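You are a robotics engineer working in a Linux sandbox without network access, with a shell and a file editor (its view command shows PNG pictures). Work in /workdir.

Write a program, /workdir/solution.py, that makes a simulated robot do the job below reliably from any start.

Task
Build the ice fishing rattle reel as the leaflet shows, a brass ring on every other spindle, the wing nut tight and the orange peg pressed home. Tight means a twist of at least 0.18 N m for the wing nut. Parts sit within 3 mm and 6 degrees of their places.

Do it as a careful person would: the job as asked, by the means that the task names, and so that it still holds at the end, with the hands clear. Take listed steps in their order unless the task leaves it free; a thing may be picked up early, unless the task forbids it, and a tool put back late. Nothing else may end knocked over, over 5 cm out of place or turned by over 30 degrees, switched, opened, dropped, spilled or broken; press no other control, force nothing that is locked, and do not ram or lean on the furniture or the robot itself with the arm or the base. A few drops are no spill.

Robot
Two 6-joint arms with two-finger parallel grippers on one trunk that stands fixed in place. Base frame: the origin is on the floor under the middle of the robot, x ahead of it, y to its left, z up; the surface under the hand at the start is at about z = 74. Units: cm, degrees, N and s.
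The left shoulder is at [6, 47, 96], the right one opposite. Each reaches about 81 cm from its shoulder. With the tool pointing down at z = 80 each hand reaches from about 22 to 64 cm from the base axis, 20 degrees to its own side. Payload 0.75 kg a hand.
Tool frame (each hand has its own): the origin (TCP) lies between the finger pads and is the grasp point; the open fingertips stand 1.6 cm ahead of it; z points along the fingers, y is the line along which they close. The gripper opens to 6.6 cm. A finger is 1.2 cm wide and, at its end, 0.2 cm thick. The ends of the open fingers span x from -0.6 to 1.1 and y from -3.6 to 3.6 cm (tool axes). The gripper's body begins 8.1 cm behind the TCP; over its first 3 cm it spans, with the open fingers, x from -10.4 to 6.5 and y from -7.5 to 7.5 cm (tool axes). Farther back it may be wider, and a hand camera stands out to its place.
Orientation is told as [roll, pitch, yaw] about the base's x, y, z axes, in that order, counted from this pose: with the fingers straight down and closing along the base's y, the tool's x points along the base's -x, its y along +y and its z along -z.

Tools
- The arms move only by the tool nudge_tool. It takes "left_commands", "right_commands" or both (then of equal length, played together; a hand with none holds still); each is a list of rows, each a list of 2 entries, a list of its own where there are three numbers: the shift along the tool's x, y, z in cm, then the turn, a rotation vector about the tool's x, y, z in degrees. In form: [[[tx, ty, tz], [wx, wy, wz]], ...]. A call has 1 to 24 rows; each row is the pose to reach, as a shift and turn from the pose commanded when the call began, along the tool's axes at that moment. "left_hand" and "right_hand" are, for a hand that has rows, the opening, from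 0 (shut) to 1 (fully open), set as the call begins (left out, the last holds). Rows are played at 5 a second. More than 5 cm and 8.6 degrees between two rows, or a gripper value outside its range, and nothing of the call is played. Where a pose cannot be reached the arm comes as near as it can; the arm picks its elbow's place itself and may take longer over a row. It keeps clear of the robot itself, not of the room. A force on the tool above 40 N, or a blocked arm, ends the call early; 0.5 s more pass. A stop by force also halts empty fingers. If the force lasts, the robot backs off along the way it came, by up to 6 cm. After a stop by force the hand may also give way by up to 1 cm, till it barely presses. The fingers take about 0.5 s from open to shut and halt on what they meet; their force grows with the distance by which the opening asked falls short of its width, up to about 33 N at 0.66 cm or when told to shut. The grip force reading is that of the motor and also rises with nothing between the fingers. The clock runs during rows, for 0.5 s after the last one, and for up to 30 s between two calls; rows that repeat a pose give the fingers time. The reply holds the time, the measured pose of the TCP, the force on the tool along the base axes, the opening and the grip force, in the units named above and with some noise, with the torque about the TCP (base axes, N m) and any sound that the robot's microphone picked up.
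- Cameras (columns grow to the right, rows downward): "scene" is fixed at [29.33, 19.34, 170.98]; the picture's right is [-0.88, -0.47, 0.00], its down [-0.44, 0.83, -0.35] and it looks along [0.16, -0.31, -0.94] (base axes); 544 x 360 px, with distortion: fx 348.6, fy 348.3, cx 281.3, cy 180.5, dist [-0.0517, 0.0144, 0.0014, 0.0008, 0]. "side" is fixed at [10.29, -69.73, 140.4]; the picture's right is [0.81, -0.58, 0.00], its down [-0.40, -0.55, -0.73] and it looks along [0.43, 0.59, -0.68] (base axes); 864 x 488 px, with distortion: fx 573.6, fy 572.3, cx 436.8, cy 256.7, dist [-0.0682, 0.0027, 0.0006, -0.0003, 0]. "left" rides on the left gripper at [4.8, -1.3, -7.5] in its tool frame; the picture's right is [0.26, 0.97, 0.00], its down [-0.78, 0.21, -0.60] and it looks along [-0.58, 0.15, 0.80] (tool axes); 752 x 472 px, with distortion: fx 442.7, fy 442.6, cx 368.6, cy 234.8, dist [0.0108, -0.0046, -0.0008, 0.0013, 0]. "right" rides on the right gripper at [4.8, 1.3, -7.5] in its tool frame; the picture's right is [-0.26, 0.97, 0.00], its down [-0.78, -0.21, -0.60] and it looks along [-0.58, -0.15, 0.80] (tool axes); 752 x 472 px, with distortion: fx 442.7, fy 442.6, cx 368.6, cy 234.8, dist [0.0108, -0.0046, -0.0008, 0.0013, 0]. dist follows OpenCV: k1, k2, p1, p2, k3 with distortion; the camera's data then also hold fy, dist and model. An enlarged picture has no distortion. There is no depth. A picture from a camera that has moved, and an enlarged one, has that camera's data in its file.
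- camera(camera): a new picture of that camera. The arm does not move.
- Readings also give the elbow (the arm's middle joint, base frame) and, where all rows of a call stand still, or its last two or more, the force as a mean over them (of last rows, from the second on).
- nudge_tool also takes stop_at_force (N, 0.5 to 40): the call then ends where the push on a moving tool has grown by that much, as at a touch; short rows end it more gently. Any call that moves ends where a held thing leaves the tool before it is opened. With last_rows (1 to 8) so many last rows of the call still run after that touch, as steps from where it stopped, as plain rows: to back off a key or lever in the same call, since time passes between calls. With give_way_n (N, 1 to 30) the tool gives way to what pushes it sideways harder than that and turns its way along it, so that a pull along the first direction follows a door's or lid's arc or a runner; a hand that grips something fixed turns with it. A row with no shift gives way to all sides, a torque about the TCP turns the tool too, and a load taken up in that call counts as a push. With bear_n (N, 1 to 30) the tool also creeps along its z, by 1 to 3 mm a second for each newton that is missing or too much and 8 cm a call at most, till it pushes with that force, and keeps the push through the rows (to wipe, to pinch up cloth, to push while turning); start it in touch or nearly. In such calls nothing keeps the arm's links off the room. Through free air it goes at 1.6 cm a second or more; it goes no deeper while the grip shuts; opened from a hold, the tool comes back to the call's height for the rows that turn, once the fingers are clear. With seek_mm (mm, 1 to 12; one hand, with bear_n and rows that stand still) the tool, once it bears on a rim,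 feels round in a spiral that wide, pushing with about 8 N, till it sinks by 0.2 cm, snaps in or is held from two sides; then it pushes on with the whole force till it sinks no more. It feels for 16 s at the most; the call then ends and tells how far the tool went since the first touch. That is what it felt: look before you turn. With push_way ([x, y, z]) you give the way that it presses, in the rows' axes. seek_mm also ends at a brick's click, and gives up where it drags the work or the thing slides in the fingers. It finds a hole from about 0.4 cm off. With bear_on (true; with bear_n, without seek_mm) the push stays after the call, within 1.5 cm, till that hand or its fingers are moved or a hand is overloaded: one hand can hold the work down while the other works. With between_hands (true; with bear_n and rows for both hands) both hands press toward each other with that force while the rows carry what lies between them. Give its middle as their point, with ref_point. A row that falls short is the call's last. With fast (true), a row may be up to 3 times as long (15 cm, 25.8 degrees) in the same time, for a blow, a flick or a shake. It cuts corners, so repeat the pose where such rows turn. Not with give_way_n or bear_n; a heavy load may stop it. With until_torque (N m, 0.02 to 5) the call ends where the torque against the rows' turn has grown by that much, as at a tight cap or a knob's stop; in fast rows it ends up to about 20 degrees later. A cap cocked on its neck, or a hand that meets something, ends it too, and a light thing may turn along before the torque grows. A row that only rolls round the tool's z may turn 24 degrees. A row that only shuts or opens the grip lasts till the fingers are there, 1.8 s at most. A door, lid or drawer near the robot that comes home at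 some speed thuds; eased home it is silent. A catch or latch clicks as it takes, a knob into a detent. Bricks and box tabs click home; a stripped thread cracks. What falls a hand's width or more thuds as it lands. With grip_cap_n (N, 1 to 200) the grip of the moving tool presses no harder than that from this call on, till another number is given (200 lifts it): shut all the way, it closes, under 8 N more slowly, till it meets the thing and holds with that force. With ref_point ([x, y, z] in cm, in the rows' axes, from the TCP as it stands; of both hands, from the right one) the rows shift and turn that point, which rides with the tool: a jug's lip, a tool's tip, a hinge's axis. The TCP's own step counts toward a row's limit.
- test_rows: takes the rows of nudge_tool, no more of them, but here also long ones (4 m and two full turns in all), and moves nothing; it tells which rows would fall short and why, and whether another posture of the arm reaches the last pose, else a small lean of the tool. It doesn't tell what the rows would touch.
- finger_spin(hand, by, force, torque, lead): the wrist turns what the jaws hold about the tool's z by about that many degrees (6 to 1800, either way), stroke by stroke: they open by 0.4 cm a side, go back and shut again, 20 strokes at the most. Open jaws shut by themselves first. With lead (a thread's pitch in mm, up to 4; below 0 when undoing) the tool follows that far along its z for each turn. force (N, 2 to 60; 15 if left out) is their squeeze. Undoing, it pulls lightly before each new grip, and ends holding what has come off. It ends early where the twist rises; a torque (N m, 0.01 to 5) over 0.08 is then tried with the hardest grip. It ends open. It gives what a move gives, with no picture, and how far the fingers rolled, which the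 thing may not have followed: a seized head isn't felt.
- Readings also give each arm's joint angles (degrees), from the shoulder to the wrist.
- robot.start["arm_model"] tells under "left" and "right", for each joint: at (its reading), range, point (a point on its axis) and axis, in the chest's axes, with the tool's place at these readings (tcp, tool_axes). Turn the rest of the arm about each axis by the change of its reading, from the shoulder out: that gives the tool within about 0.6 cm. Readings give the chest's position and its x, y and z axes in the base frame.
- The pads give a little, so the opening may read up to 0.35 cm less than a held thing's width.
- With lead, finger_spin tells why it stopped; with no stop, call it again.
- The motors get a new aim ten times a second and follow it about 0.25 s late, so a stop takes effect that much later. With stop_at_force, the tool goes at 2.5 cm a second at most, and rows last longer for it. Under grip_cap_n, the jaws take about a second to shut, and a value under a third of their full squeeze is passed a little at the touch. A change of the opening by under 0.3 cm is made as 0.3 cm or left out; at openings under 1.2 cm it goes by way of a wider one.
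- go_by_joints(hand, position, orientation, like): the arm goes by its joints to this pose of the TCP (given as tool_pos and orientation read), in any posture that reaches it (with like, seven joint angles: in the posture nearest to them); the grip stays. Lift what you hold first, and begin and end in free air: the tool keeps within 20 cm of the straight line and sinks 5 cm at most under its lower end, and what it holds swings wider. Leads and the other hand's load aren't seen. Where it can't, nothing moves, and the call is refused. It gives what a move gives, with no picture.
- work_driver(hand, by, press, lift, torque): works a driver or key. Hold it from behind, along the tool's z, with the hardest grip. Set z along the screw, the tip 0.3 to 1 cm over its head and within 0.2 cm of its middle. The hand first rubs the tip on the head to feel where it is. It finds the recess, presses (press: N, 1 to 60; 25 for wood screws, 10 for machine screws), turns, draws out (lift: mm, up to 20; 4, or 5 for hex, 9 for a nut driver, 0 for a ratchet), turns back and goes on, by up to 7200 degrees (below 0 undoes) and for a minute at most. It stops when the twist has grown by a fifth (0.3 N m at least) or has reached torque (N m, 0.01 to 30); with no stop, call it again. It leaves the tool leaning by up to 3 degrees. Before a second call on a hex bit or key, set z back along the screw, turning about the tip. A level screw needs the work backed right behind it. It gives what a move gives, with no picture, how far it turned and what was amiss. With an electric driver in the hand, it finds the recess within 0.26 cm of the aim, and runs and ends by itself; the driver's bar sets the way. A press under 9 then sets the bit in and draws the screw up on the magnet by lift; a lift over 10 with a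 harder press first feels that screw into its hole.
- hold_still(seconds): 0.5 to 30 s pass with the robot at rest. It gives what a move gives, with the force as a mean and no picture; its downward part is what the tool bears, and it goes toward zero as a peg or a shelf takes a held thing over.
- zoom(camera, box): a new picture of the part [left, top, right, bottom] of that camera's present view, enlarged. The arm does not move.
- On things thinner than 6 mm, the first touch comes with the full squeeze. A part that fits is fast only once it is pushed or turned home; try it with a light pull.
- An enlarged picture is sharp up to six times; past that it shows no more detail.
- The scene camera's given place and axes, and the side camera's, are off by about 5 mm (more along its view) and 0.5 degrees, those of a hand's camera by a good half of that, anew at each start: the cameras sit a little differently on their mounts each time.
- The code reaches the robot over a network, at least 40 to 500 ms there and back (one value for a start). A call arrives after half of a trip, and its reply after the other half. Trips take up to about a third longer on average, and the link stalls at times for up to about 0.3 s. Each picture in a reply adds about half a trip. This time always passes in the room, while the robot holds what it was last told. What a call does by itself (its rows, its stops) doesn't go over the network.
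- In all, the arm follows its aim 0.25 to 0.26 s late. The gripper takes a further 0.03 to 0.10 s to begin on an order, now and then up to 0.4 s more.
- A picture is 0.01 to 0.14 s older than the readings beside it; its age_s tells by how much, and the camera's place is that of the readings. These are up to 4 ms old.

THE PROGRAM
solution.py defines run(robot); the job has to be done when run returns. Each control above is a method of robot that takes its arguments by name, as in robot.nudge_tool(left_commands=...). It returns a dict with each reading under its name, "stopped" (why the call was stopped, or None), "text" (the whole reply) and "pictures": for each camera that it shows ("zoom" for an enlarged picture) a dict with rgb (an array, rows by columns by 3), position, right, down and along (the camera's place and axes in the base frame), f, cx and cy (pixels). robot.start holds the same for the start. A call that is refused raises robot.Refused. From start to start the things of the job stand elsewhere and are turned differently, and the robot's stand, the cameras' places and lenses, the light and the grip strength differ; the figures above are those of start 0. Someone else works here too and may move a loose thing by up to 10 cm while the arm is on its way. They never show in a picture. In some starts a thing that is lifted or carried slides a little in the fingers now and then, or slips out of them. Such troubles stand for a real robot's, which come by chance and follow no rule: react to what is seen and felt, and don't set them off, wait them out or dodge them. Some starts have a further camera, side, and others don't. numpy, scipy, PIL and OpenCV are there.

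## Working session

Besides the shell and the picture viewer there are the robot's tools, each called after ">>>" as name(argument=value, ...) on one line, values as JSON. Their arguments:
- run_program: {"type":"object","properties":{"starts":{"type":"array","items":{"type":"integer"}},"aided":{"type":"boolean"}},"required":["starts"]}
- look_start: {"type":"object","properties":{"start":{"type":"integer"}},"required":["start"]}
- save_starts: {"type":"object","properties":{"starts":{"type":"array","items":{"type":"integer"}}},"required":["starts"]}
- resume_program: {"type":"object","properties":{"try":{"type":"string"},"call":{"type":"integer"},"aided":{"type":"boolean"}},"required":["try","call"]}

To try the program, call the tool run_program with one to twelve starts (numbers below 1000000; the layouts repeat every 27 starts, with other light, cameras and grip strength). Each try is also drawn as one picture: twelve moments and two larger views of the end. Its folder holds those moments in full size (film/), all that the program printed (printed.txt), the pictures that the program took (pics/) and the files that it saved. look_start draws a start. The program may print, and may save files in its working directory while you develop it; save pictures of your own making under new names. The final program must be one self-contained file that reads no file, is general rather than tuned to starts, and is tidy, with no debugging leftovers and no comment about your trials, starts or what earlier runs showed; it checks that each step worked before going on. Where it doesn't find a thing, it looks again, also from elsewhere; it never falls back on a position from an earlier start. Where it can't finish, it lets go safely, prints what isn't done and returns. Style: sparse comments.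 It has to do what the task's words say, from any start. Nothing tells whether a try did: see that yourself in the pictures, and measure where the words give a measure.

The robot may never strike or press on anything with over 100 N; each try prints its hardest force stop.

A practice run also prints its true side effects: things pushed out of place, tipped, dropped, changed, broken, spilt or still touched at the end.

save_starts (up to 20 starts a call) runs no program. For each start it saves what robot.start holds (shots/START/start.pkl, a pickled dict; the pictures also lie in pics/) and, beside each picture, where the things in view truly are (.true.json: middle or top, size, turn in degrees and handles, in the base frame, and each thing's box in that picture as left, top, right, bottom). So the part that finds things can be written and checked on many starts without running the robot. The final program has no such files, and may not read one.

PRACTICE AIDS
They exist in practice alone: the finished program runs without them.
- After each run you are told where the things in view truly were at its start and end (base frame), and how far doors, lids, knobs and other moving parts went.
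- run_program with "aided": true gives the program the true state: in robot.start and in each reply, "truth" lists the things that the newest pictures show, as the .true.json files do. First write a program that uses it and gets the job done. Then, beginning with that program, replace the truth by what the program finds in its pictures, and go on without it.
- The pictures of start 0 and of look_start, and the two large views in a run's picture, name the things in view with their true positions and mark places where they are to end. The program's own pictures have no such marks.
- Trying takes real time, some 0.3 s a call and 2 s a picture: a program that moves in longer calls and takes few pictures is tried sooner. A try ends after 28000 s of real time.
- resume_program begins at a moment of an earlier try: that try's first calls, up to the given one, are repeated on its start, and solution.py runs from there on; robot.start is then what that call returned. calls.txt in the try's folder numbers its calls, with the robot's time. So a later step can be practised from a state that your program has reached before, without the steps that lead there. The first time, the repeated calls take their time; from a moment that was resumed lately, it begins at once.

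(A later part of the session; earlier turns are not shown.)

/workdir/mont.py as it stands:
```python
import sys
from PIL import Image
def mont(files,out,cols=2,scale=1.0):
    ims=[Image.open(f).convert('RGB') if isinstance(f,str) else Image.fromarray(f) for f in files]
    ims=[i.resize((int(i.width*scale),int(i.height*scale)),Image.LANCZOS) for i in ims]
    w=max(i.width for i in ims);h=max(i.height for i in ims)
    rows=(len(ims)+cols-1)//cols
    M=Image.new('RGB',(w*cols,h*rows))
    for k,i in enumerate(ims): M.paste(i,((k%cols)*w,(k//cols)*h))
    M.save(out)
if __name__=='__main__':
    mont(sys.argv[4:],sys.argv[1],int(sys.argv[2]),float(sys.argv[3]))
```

View /workdir/v/nut082.jpg

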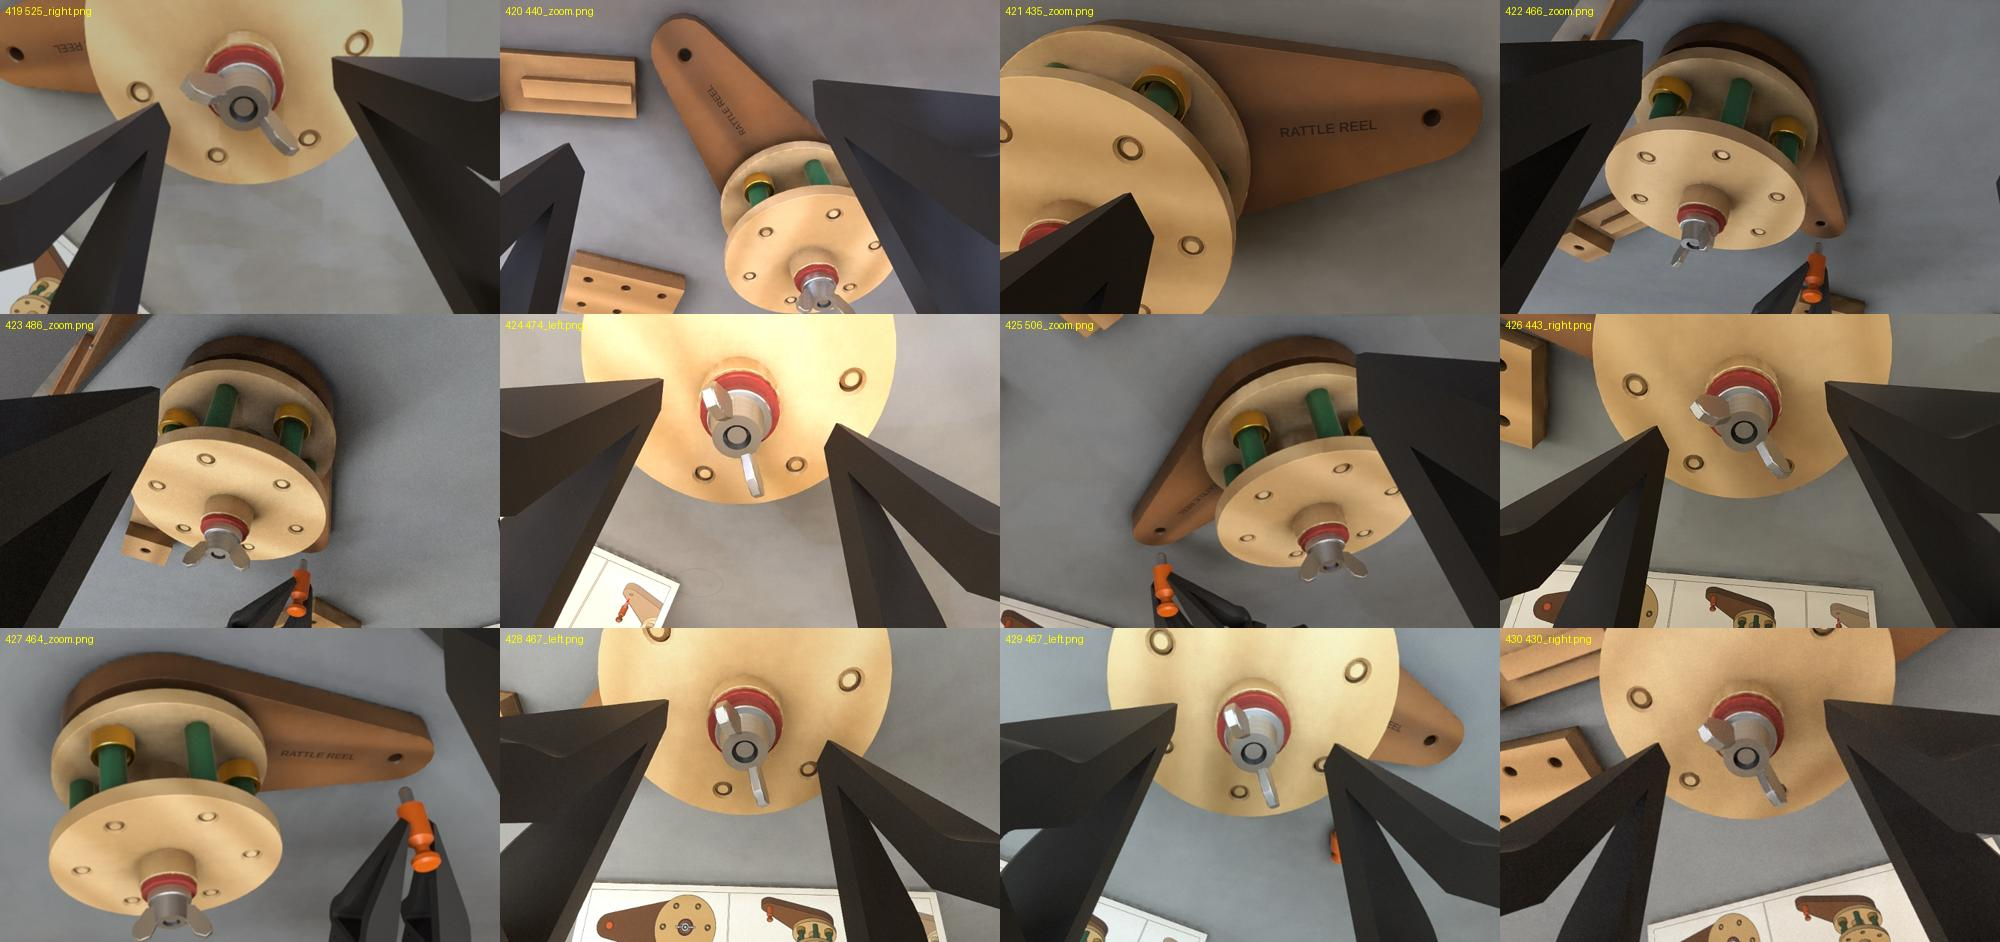

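```bash
cd /workdir && for s in 419 430 420 424 428; do echo "== $s"; ls runs/082_start$s/pics/*.png | xargs -n1 basename | sort -n | sed 's/.png//' | tr '\n' ' '; echo; done; grep -n "scene\|thud" runs/082_start430/calls.txt | head; cat runs/082_start430/printed.txt
```

```text
== 419
000_left 000_right 000_scene 000_side 006_scene 007_zoom 008_zoom 009_zoom 010_zoom 011_zoom 012_zoom 013_zoom 014_zoom 015_zoom 016_zoom 019_zoom 021_zoom 025_zoom 028_zoom 034_zoom 040_left 044_left 047_left 056_right 059_zoom 065_zoom 076_zoom 083_zoom 090_left 091_zoom 101_zoom 105_zoom 109_zoom 113_scene 114_zoom 115_zoom 116_zoom 117_zoom 118_zoom 119_zoom 120_zoom 121_zoom 122_zoom 123_zoom 125_zoom 128_zoom 130_zoom 134_zoom 141_zoom 152_zoom 155_zoom 161_zoom 168_zoom 170_zoom 175_zoom 182_zoom 184_zoom 190_zoom 196_zoom 199_zoom 204_right 211_zoom 213_zoom 218_zoom 225_zoom 227_zoom 230_zoom 233_scene 234_zoom 235_zoom 236_zoom 237_zoom 238_zoom 239_zoom 240_zoom 241_zoom 242_zoom 243_zoom 245_zoom 247_zoom 249_right 251_right 255_right 257_zoom 259_zoom 267_zoom 274_zoom 277_zoom 283_zoom 294_zoom 296_zoom 303_zoom 313_zoom 315_zoom 321_zoom 329_zoom 331_zoom 336_zoom 341_left 342_zoom 351_zoom 356_zoom 367_scene 368_zoom 369_zoom 370_zoom 371_zoom 372_zoom 373_zoom 374_zoom 375_zoom 376_zoom 377_zoom 379_zoom 381_zoom 386_zoom 393_zoom 397_zoom 402_zoom 410_zoom 414_zoom 420_zoom 423_zoom 427_zoom 431_zoom 448_right 463_right 477_right 492_right 508_right 525_right 528_right 530_zoom 533_zoom 539_zoom 553_zoom 
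== 430
000_left 000_right 000_scene 000_side 006_scene 007_zoom 008_zoom 009_zoom 010_zoom 011_zoom 012_zoom 013_zoom 014_zoom 015_zoom 018_zoom 021_zoom 026_zoom 029_zoom 032_zoom 038_right 040_right 048_right 054_zoom 060_zoom 072_zoom 077_zoom 085_left 086_zoom 096_zoom 099_zoom 105_zoom 114_zoom 118_zoom 123_right 130_zoom 133_zoom 138_right 145_zoom 147_zoom 153_right 160_zoom 162_zoom 168_zoom 174_zoom 176_zoom 182_right 189_zoom 191_zoom 196_zoom 203_zoom 206_zoom 213_zoom 222_zoom 224_zoom 229_zoom 237_zoom 239_zoom 245_zoom 253_zoom 255_zoom 260_zoom 265_left 266_zoom 278_zoom 283_zoom 288_zoom 295_zoom 298_zoom 303_zoom 309_zoom 312_zoom 318_left 320_zoom 328_scene 329_zoom 330_zoom 331_zoom 332_zoom 333_zoom 334_zoom 335_zoom 336_zoom 337_zoom 339_right 342_zoom 358_right 375_right 392_right 408_right 414_right 430_right 435_left 437_left 442_zoom 448_zoom 464_zoom 
== 420
000_left 000_right 000_scene 000_side 006_scene 007_zoom 008_zoom 009_zoom 010_zoom 011_zoom 012_zoom 015_right 018_zoom 022_scene 023_zoom 024_zoom 025_zoom 026_zoom 027_zoom 028_zoom 031_zoom 034_zoom 038_zoom 042_zoom 045_zoom 053_left 055_left 065_right 070_zoom 077_left 086_zoom 091_zoom 099_left 100_zoom 110_zoom 113_zoom 118_left 127_zoom 131_zoom 137_zoom 144_zoom 146_zoom 152_zoom 161_right 163_zoom 170_right 177_zoom 179_zoom 185_zoom 193_zoom 196_zoom 201_zoom 208_zoom 210_zoom 215_zoom 222_zoom 224_zoom 231_zoom 241_zoom 244_zoom 250_zoom 259_zoom 261_zoom 266_zoom 275_zoom 277_zoom 282_zoom 287_left 288_zoom 298_zoom 302_zoom 308_zoom 315_zoom 317_zoom 323_right 329_zoom 331_zoom 336_zoom 339_zoom 344_zoom 347_zoom 365_right 380_right 397_right 412_right 419_right 434_right 437_right 440_zoom 443_zoom 449_zoom 461_right 
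== 424
000_left 000_right 000_scene 000_side 006_scene 007_zoom 008_zoom 009_zoom 010_zoom 011_zoom 012_zoom 013_zoom 014_zoom 017_zoom 019_zoom 022_left 025_left 027_left 030_left 032_left 035_left 038_zoom 040_zoom 044_zoom 048_scene 049_zoom 050_zoom 051_zoom 052_zoom 053_zoom 054_zoom 055_zoom 056_zoom 059_right 063_zoom 066_zoom 070_zoom 072_zoom 076_zoom 083_left 086_left 093_zoom 097_zoom 103_zoom 112_zoom 115_zoom 121_left 122_zoom 132_zoom 136_zoom 143_zoom 151_zoom 156_zoom 163_right 165_zoom 173_zoom 176_zoom 183_right 185_zoom 193_right 195_zoom 202_zoom 208_zoom 211_zoom 217_zoom 223_zoom 226_zoom 231_zoom 238_zoom 240_zoom 245_zoom 252_zoom 256_zoom 263_zoom 271_zoom 275_zoom 280_zoom 288_zoom 290_zoom 295_zoom 306_zoom 309_zoom 312_zoom 317_left 318_zoom 328_zoom 330_zoom 335_zoom 343_zoom 345_zoom 351_left 353_zoom 361_zoom 363_zoom 369_left 372_left 377_zoom 380_zoom 395_left 410_left 425_left 440_left 446_left 462_left 474_left 479_right 481_zoom 483_zoom 490_zoom 496_zoom 502_right 504_zoom 518_right 
== 428
000_left 000_right 000_scene 000_side 006_scene 007_zoom 008_zoom 009_zoom 010_zoom 011_zoom 012_zoom 013_zoom 014_zoom 017_zoom 020_zoom 022_zoom 027_zoom 030_zoom 033_zoom 041_zoom 049_zoom 053_left 057_scene 058_zoom 059_zoom 060_zoom 061_zoom 062_zoom 063_zoom 064_zoom 067_zoom 073_left 077_left 080_left 087_left 092_zoom 099_zoom 109_zoom 114_zoom 119_left 120_zoom 131_zoom 133_zoom 139_zoom 148_zoom 151_zoom 158_right 160_zoom 170_zoom 173_zoom 178_zoom 185_zoom 187_zoom 194_right 196_zoom 208_right 210_zoom 216_zoom 223_zoom 225_zoom 231_right 237_zoom 239_zoom 245_zoom 251_zoom 253_zoom 259_zoom 267_zoom 270_zoom 275_zoom 283_zoom 287_zoom 293_right 300_zoom 305_zoom 308_zoom 313_left 314_zoom 324_zoom 328_zoom 334_zoom 341_zoom 345_zoom 351_zoom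 357_zoom 359_zoom 364_zoom 367_zoom 371_zoom 375_zoom 392_left 406_left 421_left 436_left 452_left 467_left 471_right 473_zoom 476_zoom 482_zoom 489_zoom 495_zoom 511_zoom 
the wing nut slipped out of the fingers; looking again
The rattle reel is built.
```

```bash
cd /workdir && R=runs/082_start; python mont.py v/inc.jpg 4 0.62 ${R}421/pics/430_right.png ${R}430/pics/318_left.png ${R}430/pics/320_zoom.png ${R}430/pics/337_zoom.png ${R}419/pics/356_zoom.png ${R}419/pics/377_zoom.png ${R}419/pics/379_zoom.png ${R}419/pics/381_zoom.png ${R}419/pics/006_scene.png ${R}419/pics/113_scene.png ${R}419/pics/233_scene.png ${R}419/pics/367_scene.png; python mont.py v/inc2.jpg 3 1 ${R}420/pics/006_scene.png ${R}424/pics/006_scene.png ${R}428/pics/006_scene.png ${R}420/pics/022_scene.png ${R}424/pics/048_scene.png ${R}428/pics/057_scene.png
```

```text
(no output)
```

View /workdir/v/inc.jpg

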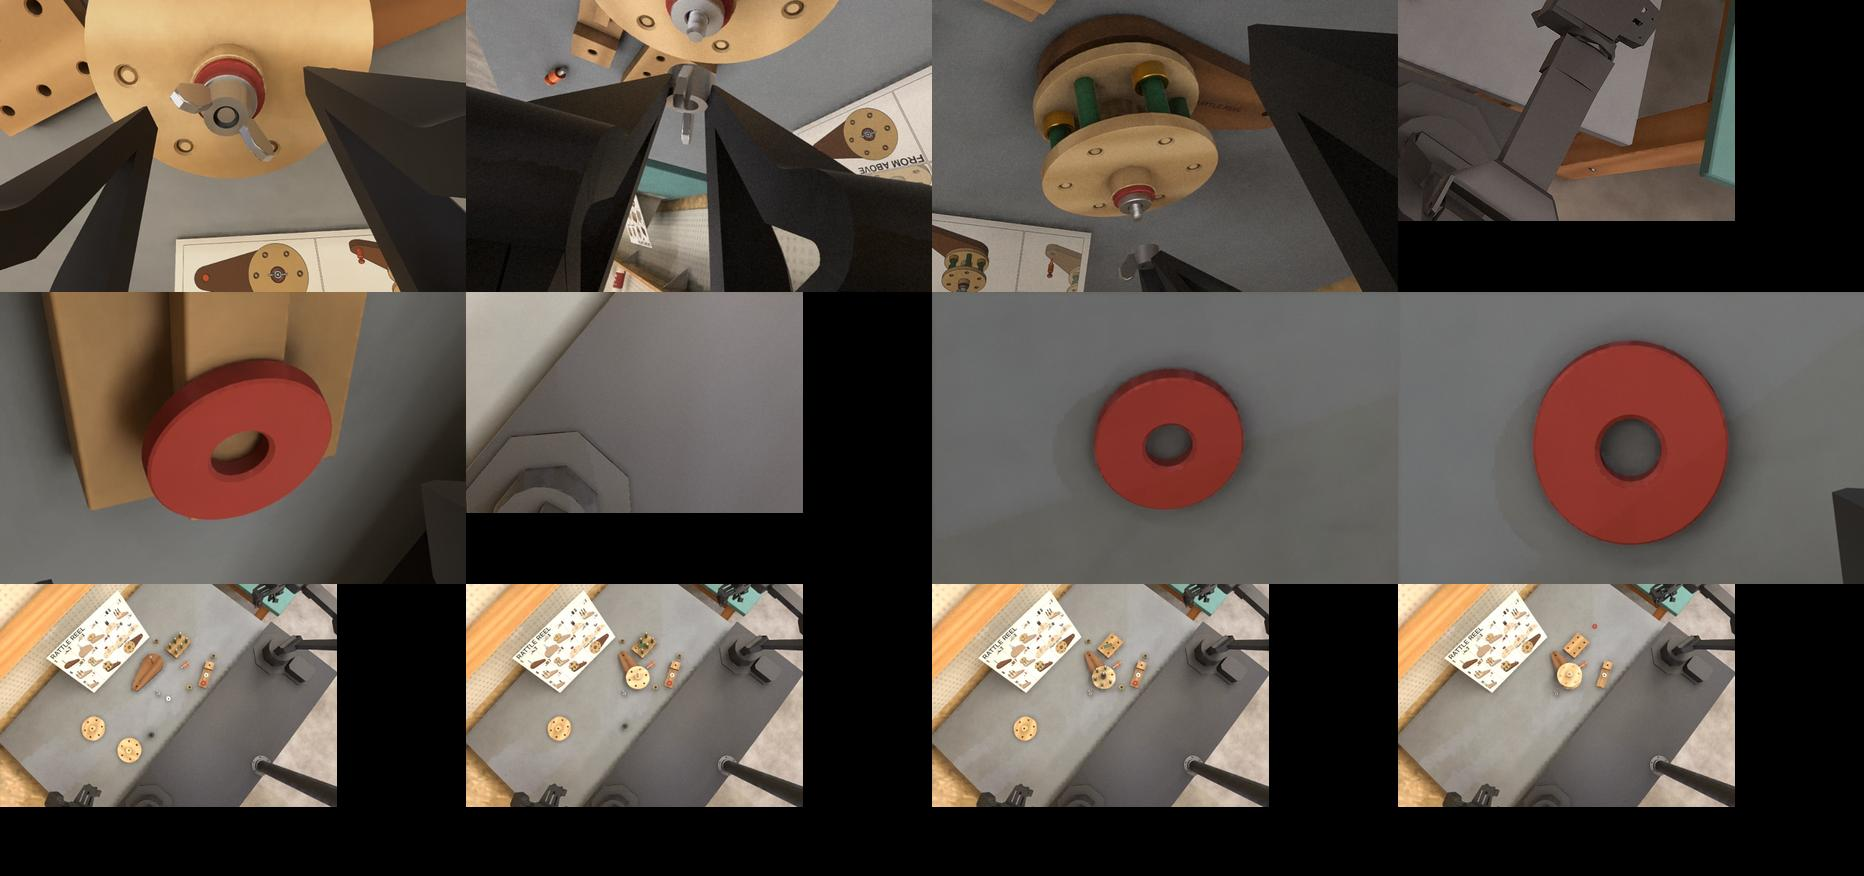

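View /workdir/v/inc2.jpg

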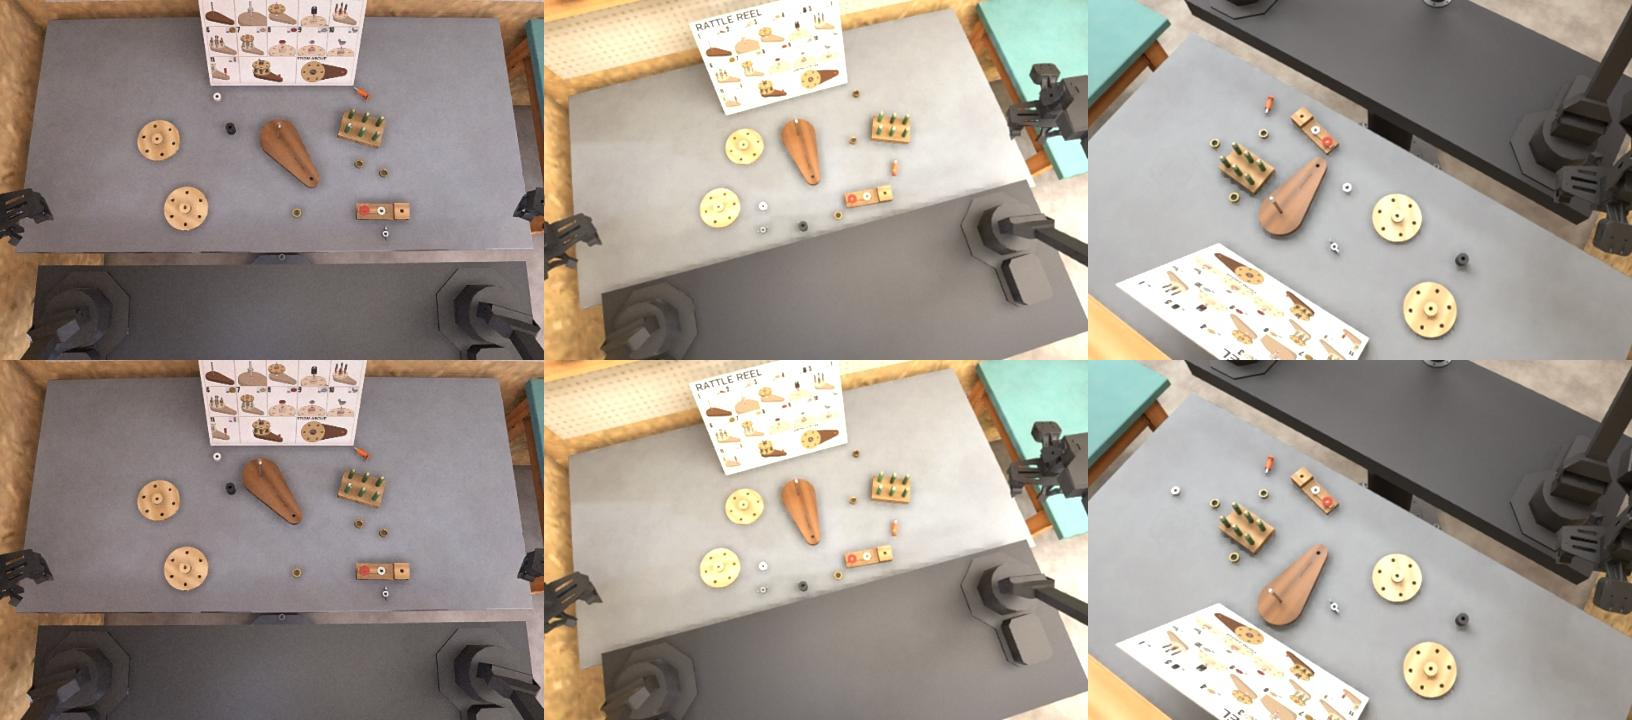

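```bash
cd /workdir && R=runs/082_start; python mont.py v/inc3.jpg 4 0.62 ${R}424/pics/017_zoom.png ${R}424/pics/019_zoom.png ${R}424/pics/022_left.png ${R}424/pics/025_left.png ${R}424/pics/027_left.png ${R}424/pics/030_left.png ${R}424/pics/032_left.png ${R}424/pics/035_left.png ${R}424/pics/038_zoom.png ${R}424/pics/040_zoom.png ${R}424/pics/044_zoom.png ${R}424/pics/059_right.png ${R}430/pics/328_scene.png ${R}430/pics/339_right.png ${R}430/pics/342_zoom.png ${R}430/pics/358_right.png
```

```text
(no output)
```

View /workdir/v/inc3.jpg

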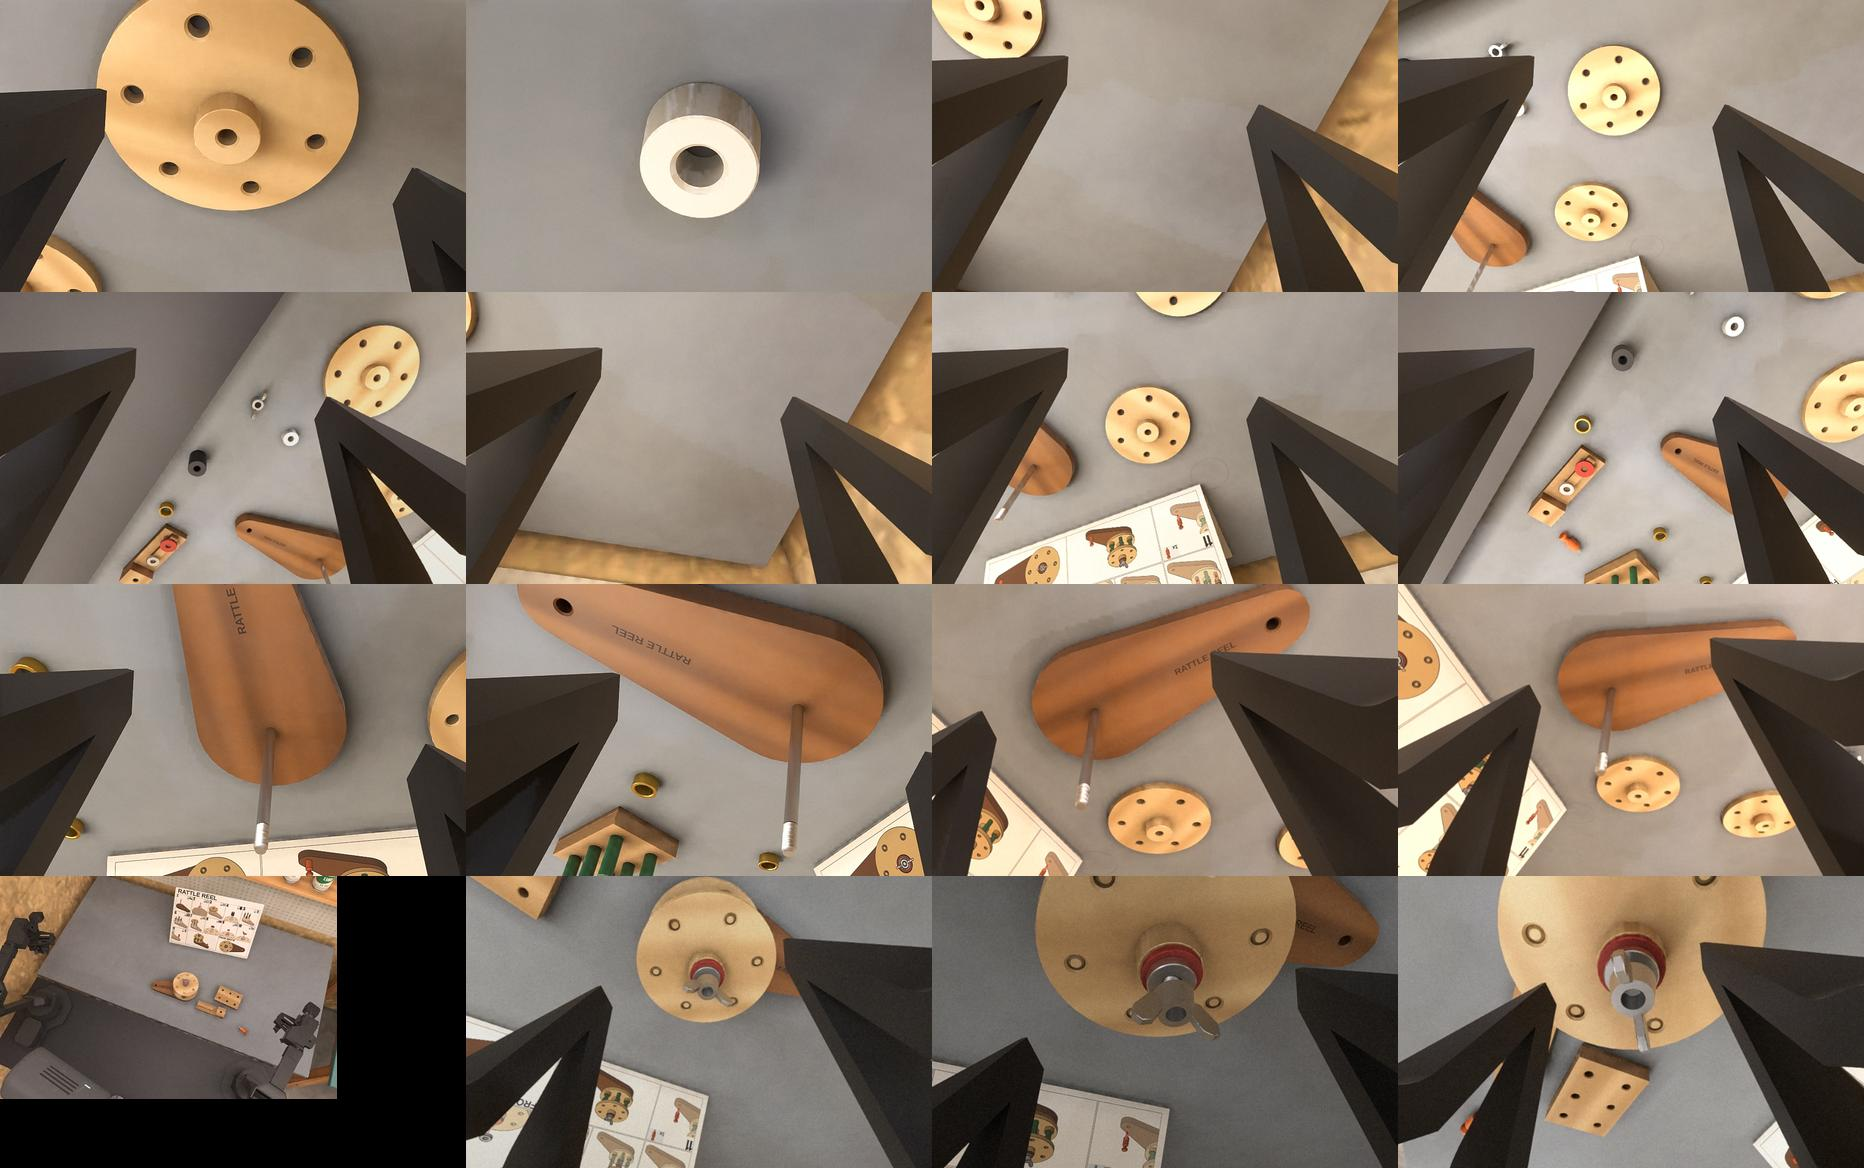

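```bash
cd /workdir && cmp solution.py runs/082_start430/solution.py && echo "same as tested"; grep -nE "open\(|pickle|truth|TRACE|LOG|np\.load|imread|imwrite|json" solution.py; echo "--imports"; grep -nE "^(import|from) " solution.py; echo "--comments"; grep -nE "#" solution.py | cut -c1-170; echo "--words"; grep -niE "trial|earlier run|debug|todo|start [0-9]" solution.py; echo "--prints"; grep -n "print(" solution.py; head -12 solution.py; tail -14 solution.py
```

```text
same as tested
--imports
5:import bisect
6:import collections
7:import contextlib
8:import copy
9:import functools
10:import itertools
12:import cv2
13:import numpy as np
14:from scipy.spatial import ConvexHull, cKDTree
--comments
29:# ---------------------------------------------------------------- geometry
124:# ---------------------------------------------------------------- shapes
341:# grip: how high above the part's foot the fingertips take it; period: the turn after which it looks the same;
342:# lies: the ways in which it can rest on the bench, the steadiest first
360:# ---------------------------------------------------------------- pictures
506:# ---------------------------------------------------------------- where things are
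674:        rank = score + .005 * min(told, 20)  # a turn that would hide all that tells it fits too easily
690:# ---------------------------------------------------------------- arms
915:# ---------------------------------------------------------------- the bench and what is on it
1012:# ---------------------------------------------------------------- the view from above
1224:# ---------------------------------------------------------------- choosing grasps and places
1235:# Hold: the tool's pose in a part's frame, the part's width there, how much wider the fingers open, and how much deeper
1236:# they aim so as to be sure to touch what a thin part lies on.
1237:# Target: the goal's frame, how the part lies in it, the turn after which the goal is the same, the height at which
1238:# the part meets its seat, and the heights from which it may be let go.
1510:# ---------------------------------------------------------------- picking and placing
1654:        arm.check_load(arm.narrowed())  # fingers that lose a part over the axle close on that instead
1829:# ---------------------------------------------------------------- finding what has fallen
1994:# ---------------------------------------------------------------- the job
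1997:TIGHT, FIRM = .18, .35  # N m: the twist that is asked for, and the reading that is aimed at
1999:# The leaflet's steps; the seats are on the reel arm or on its first disc, the cage.
--words
--prints
1793:                print(trouble)
2271:                print(f'{trouble}; looking again')
2544:        print('The rattle reel is built.')
2546:        print(f'Stopped: {trouble}. Not done: ' + ', '.join(builder.undone()) + '.')
"""Builds the rattle reel with both arms, guided by fitting the parts' shapes to the cameras' pictures.

Lengths are in cm and angles in radians; a pose is a 4 x 4 matrix.
"""
import bisect
import collections
import contextlib
import copy
import functools
import itertools

import cv2
                raise Trouble('the reel has turned', self.base)


def run(robot):
    builder = Builder(robot)
    try:
        builder.build()
        print('The rattle reel is built.')
    except Exception as trouble:
        print(f'Stopped: {trouble}. Not done: ' + ', '.join(builder.undone()) + '.')
            builder.let_go()
            builder.use(None)
```

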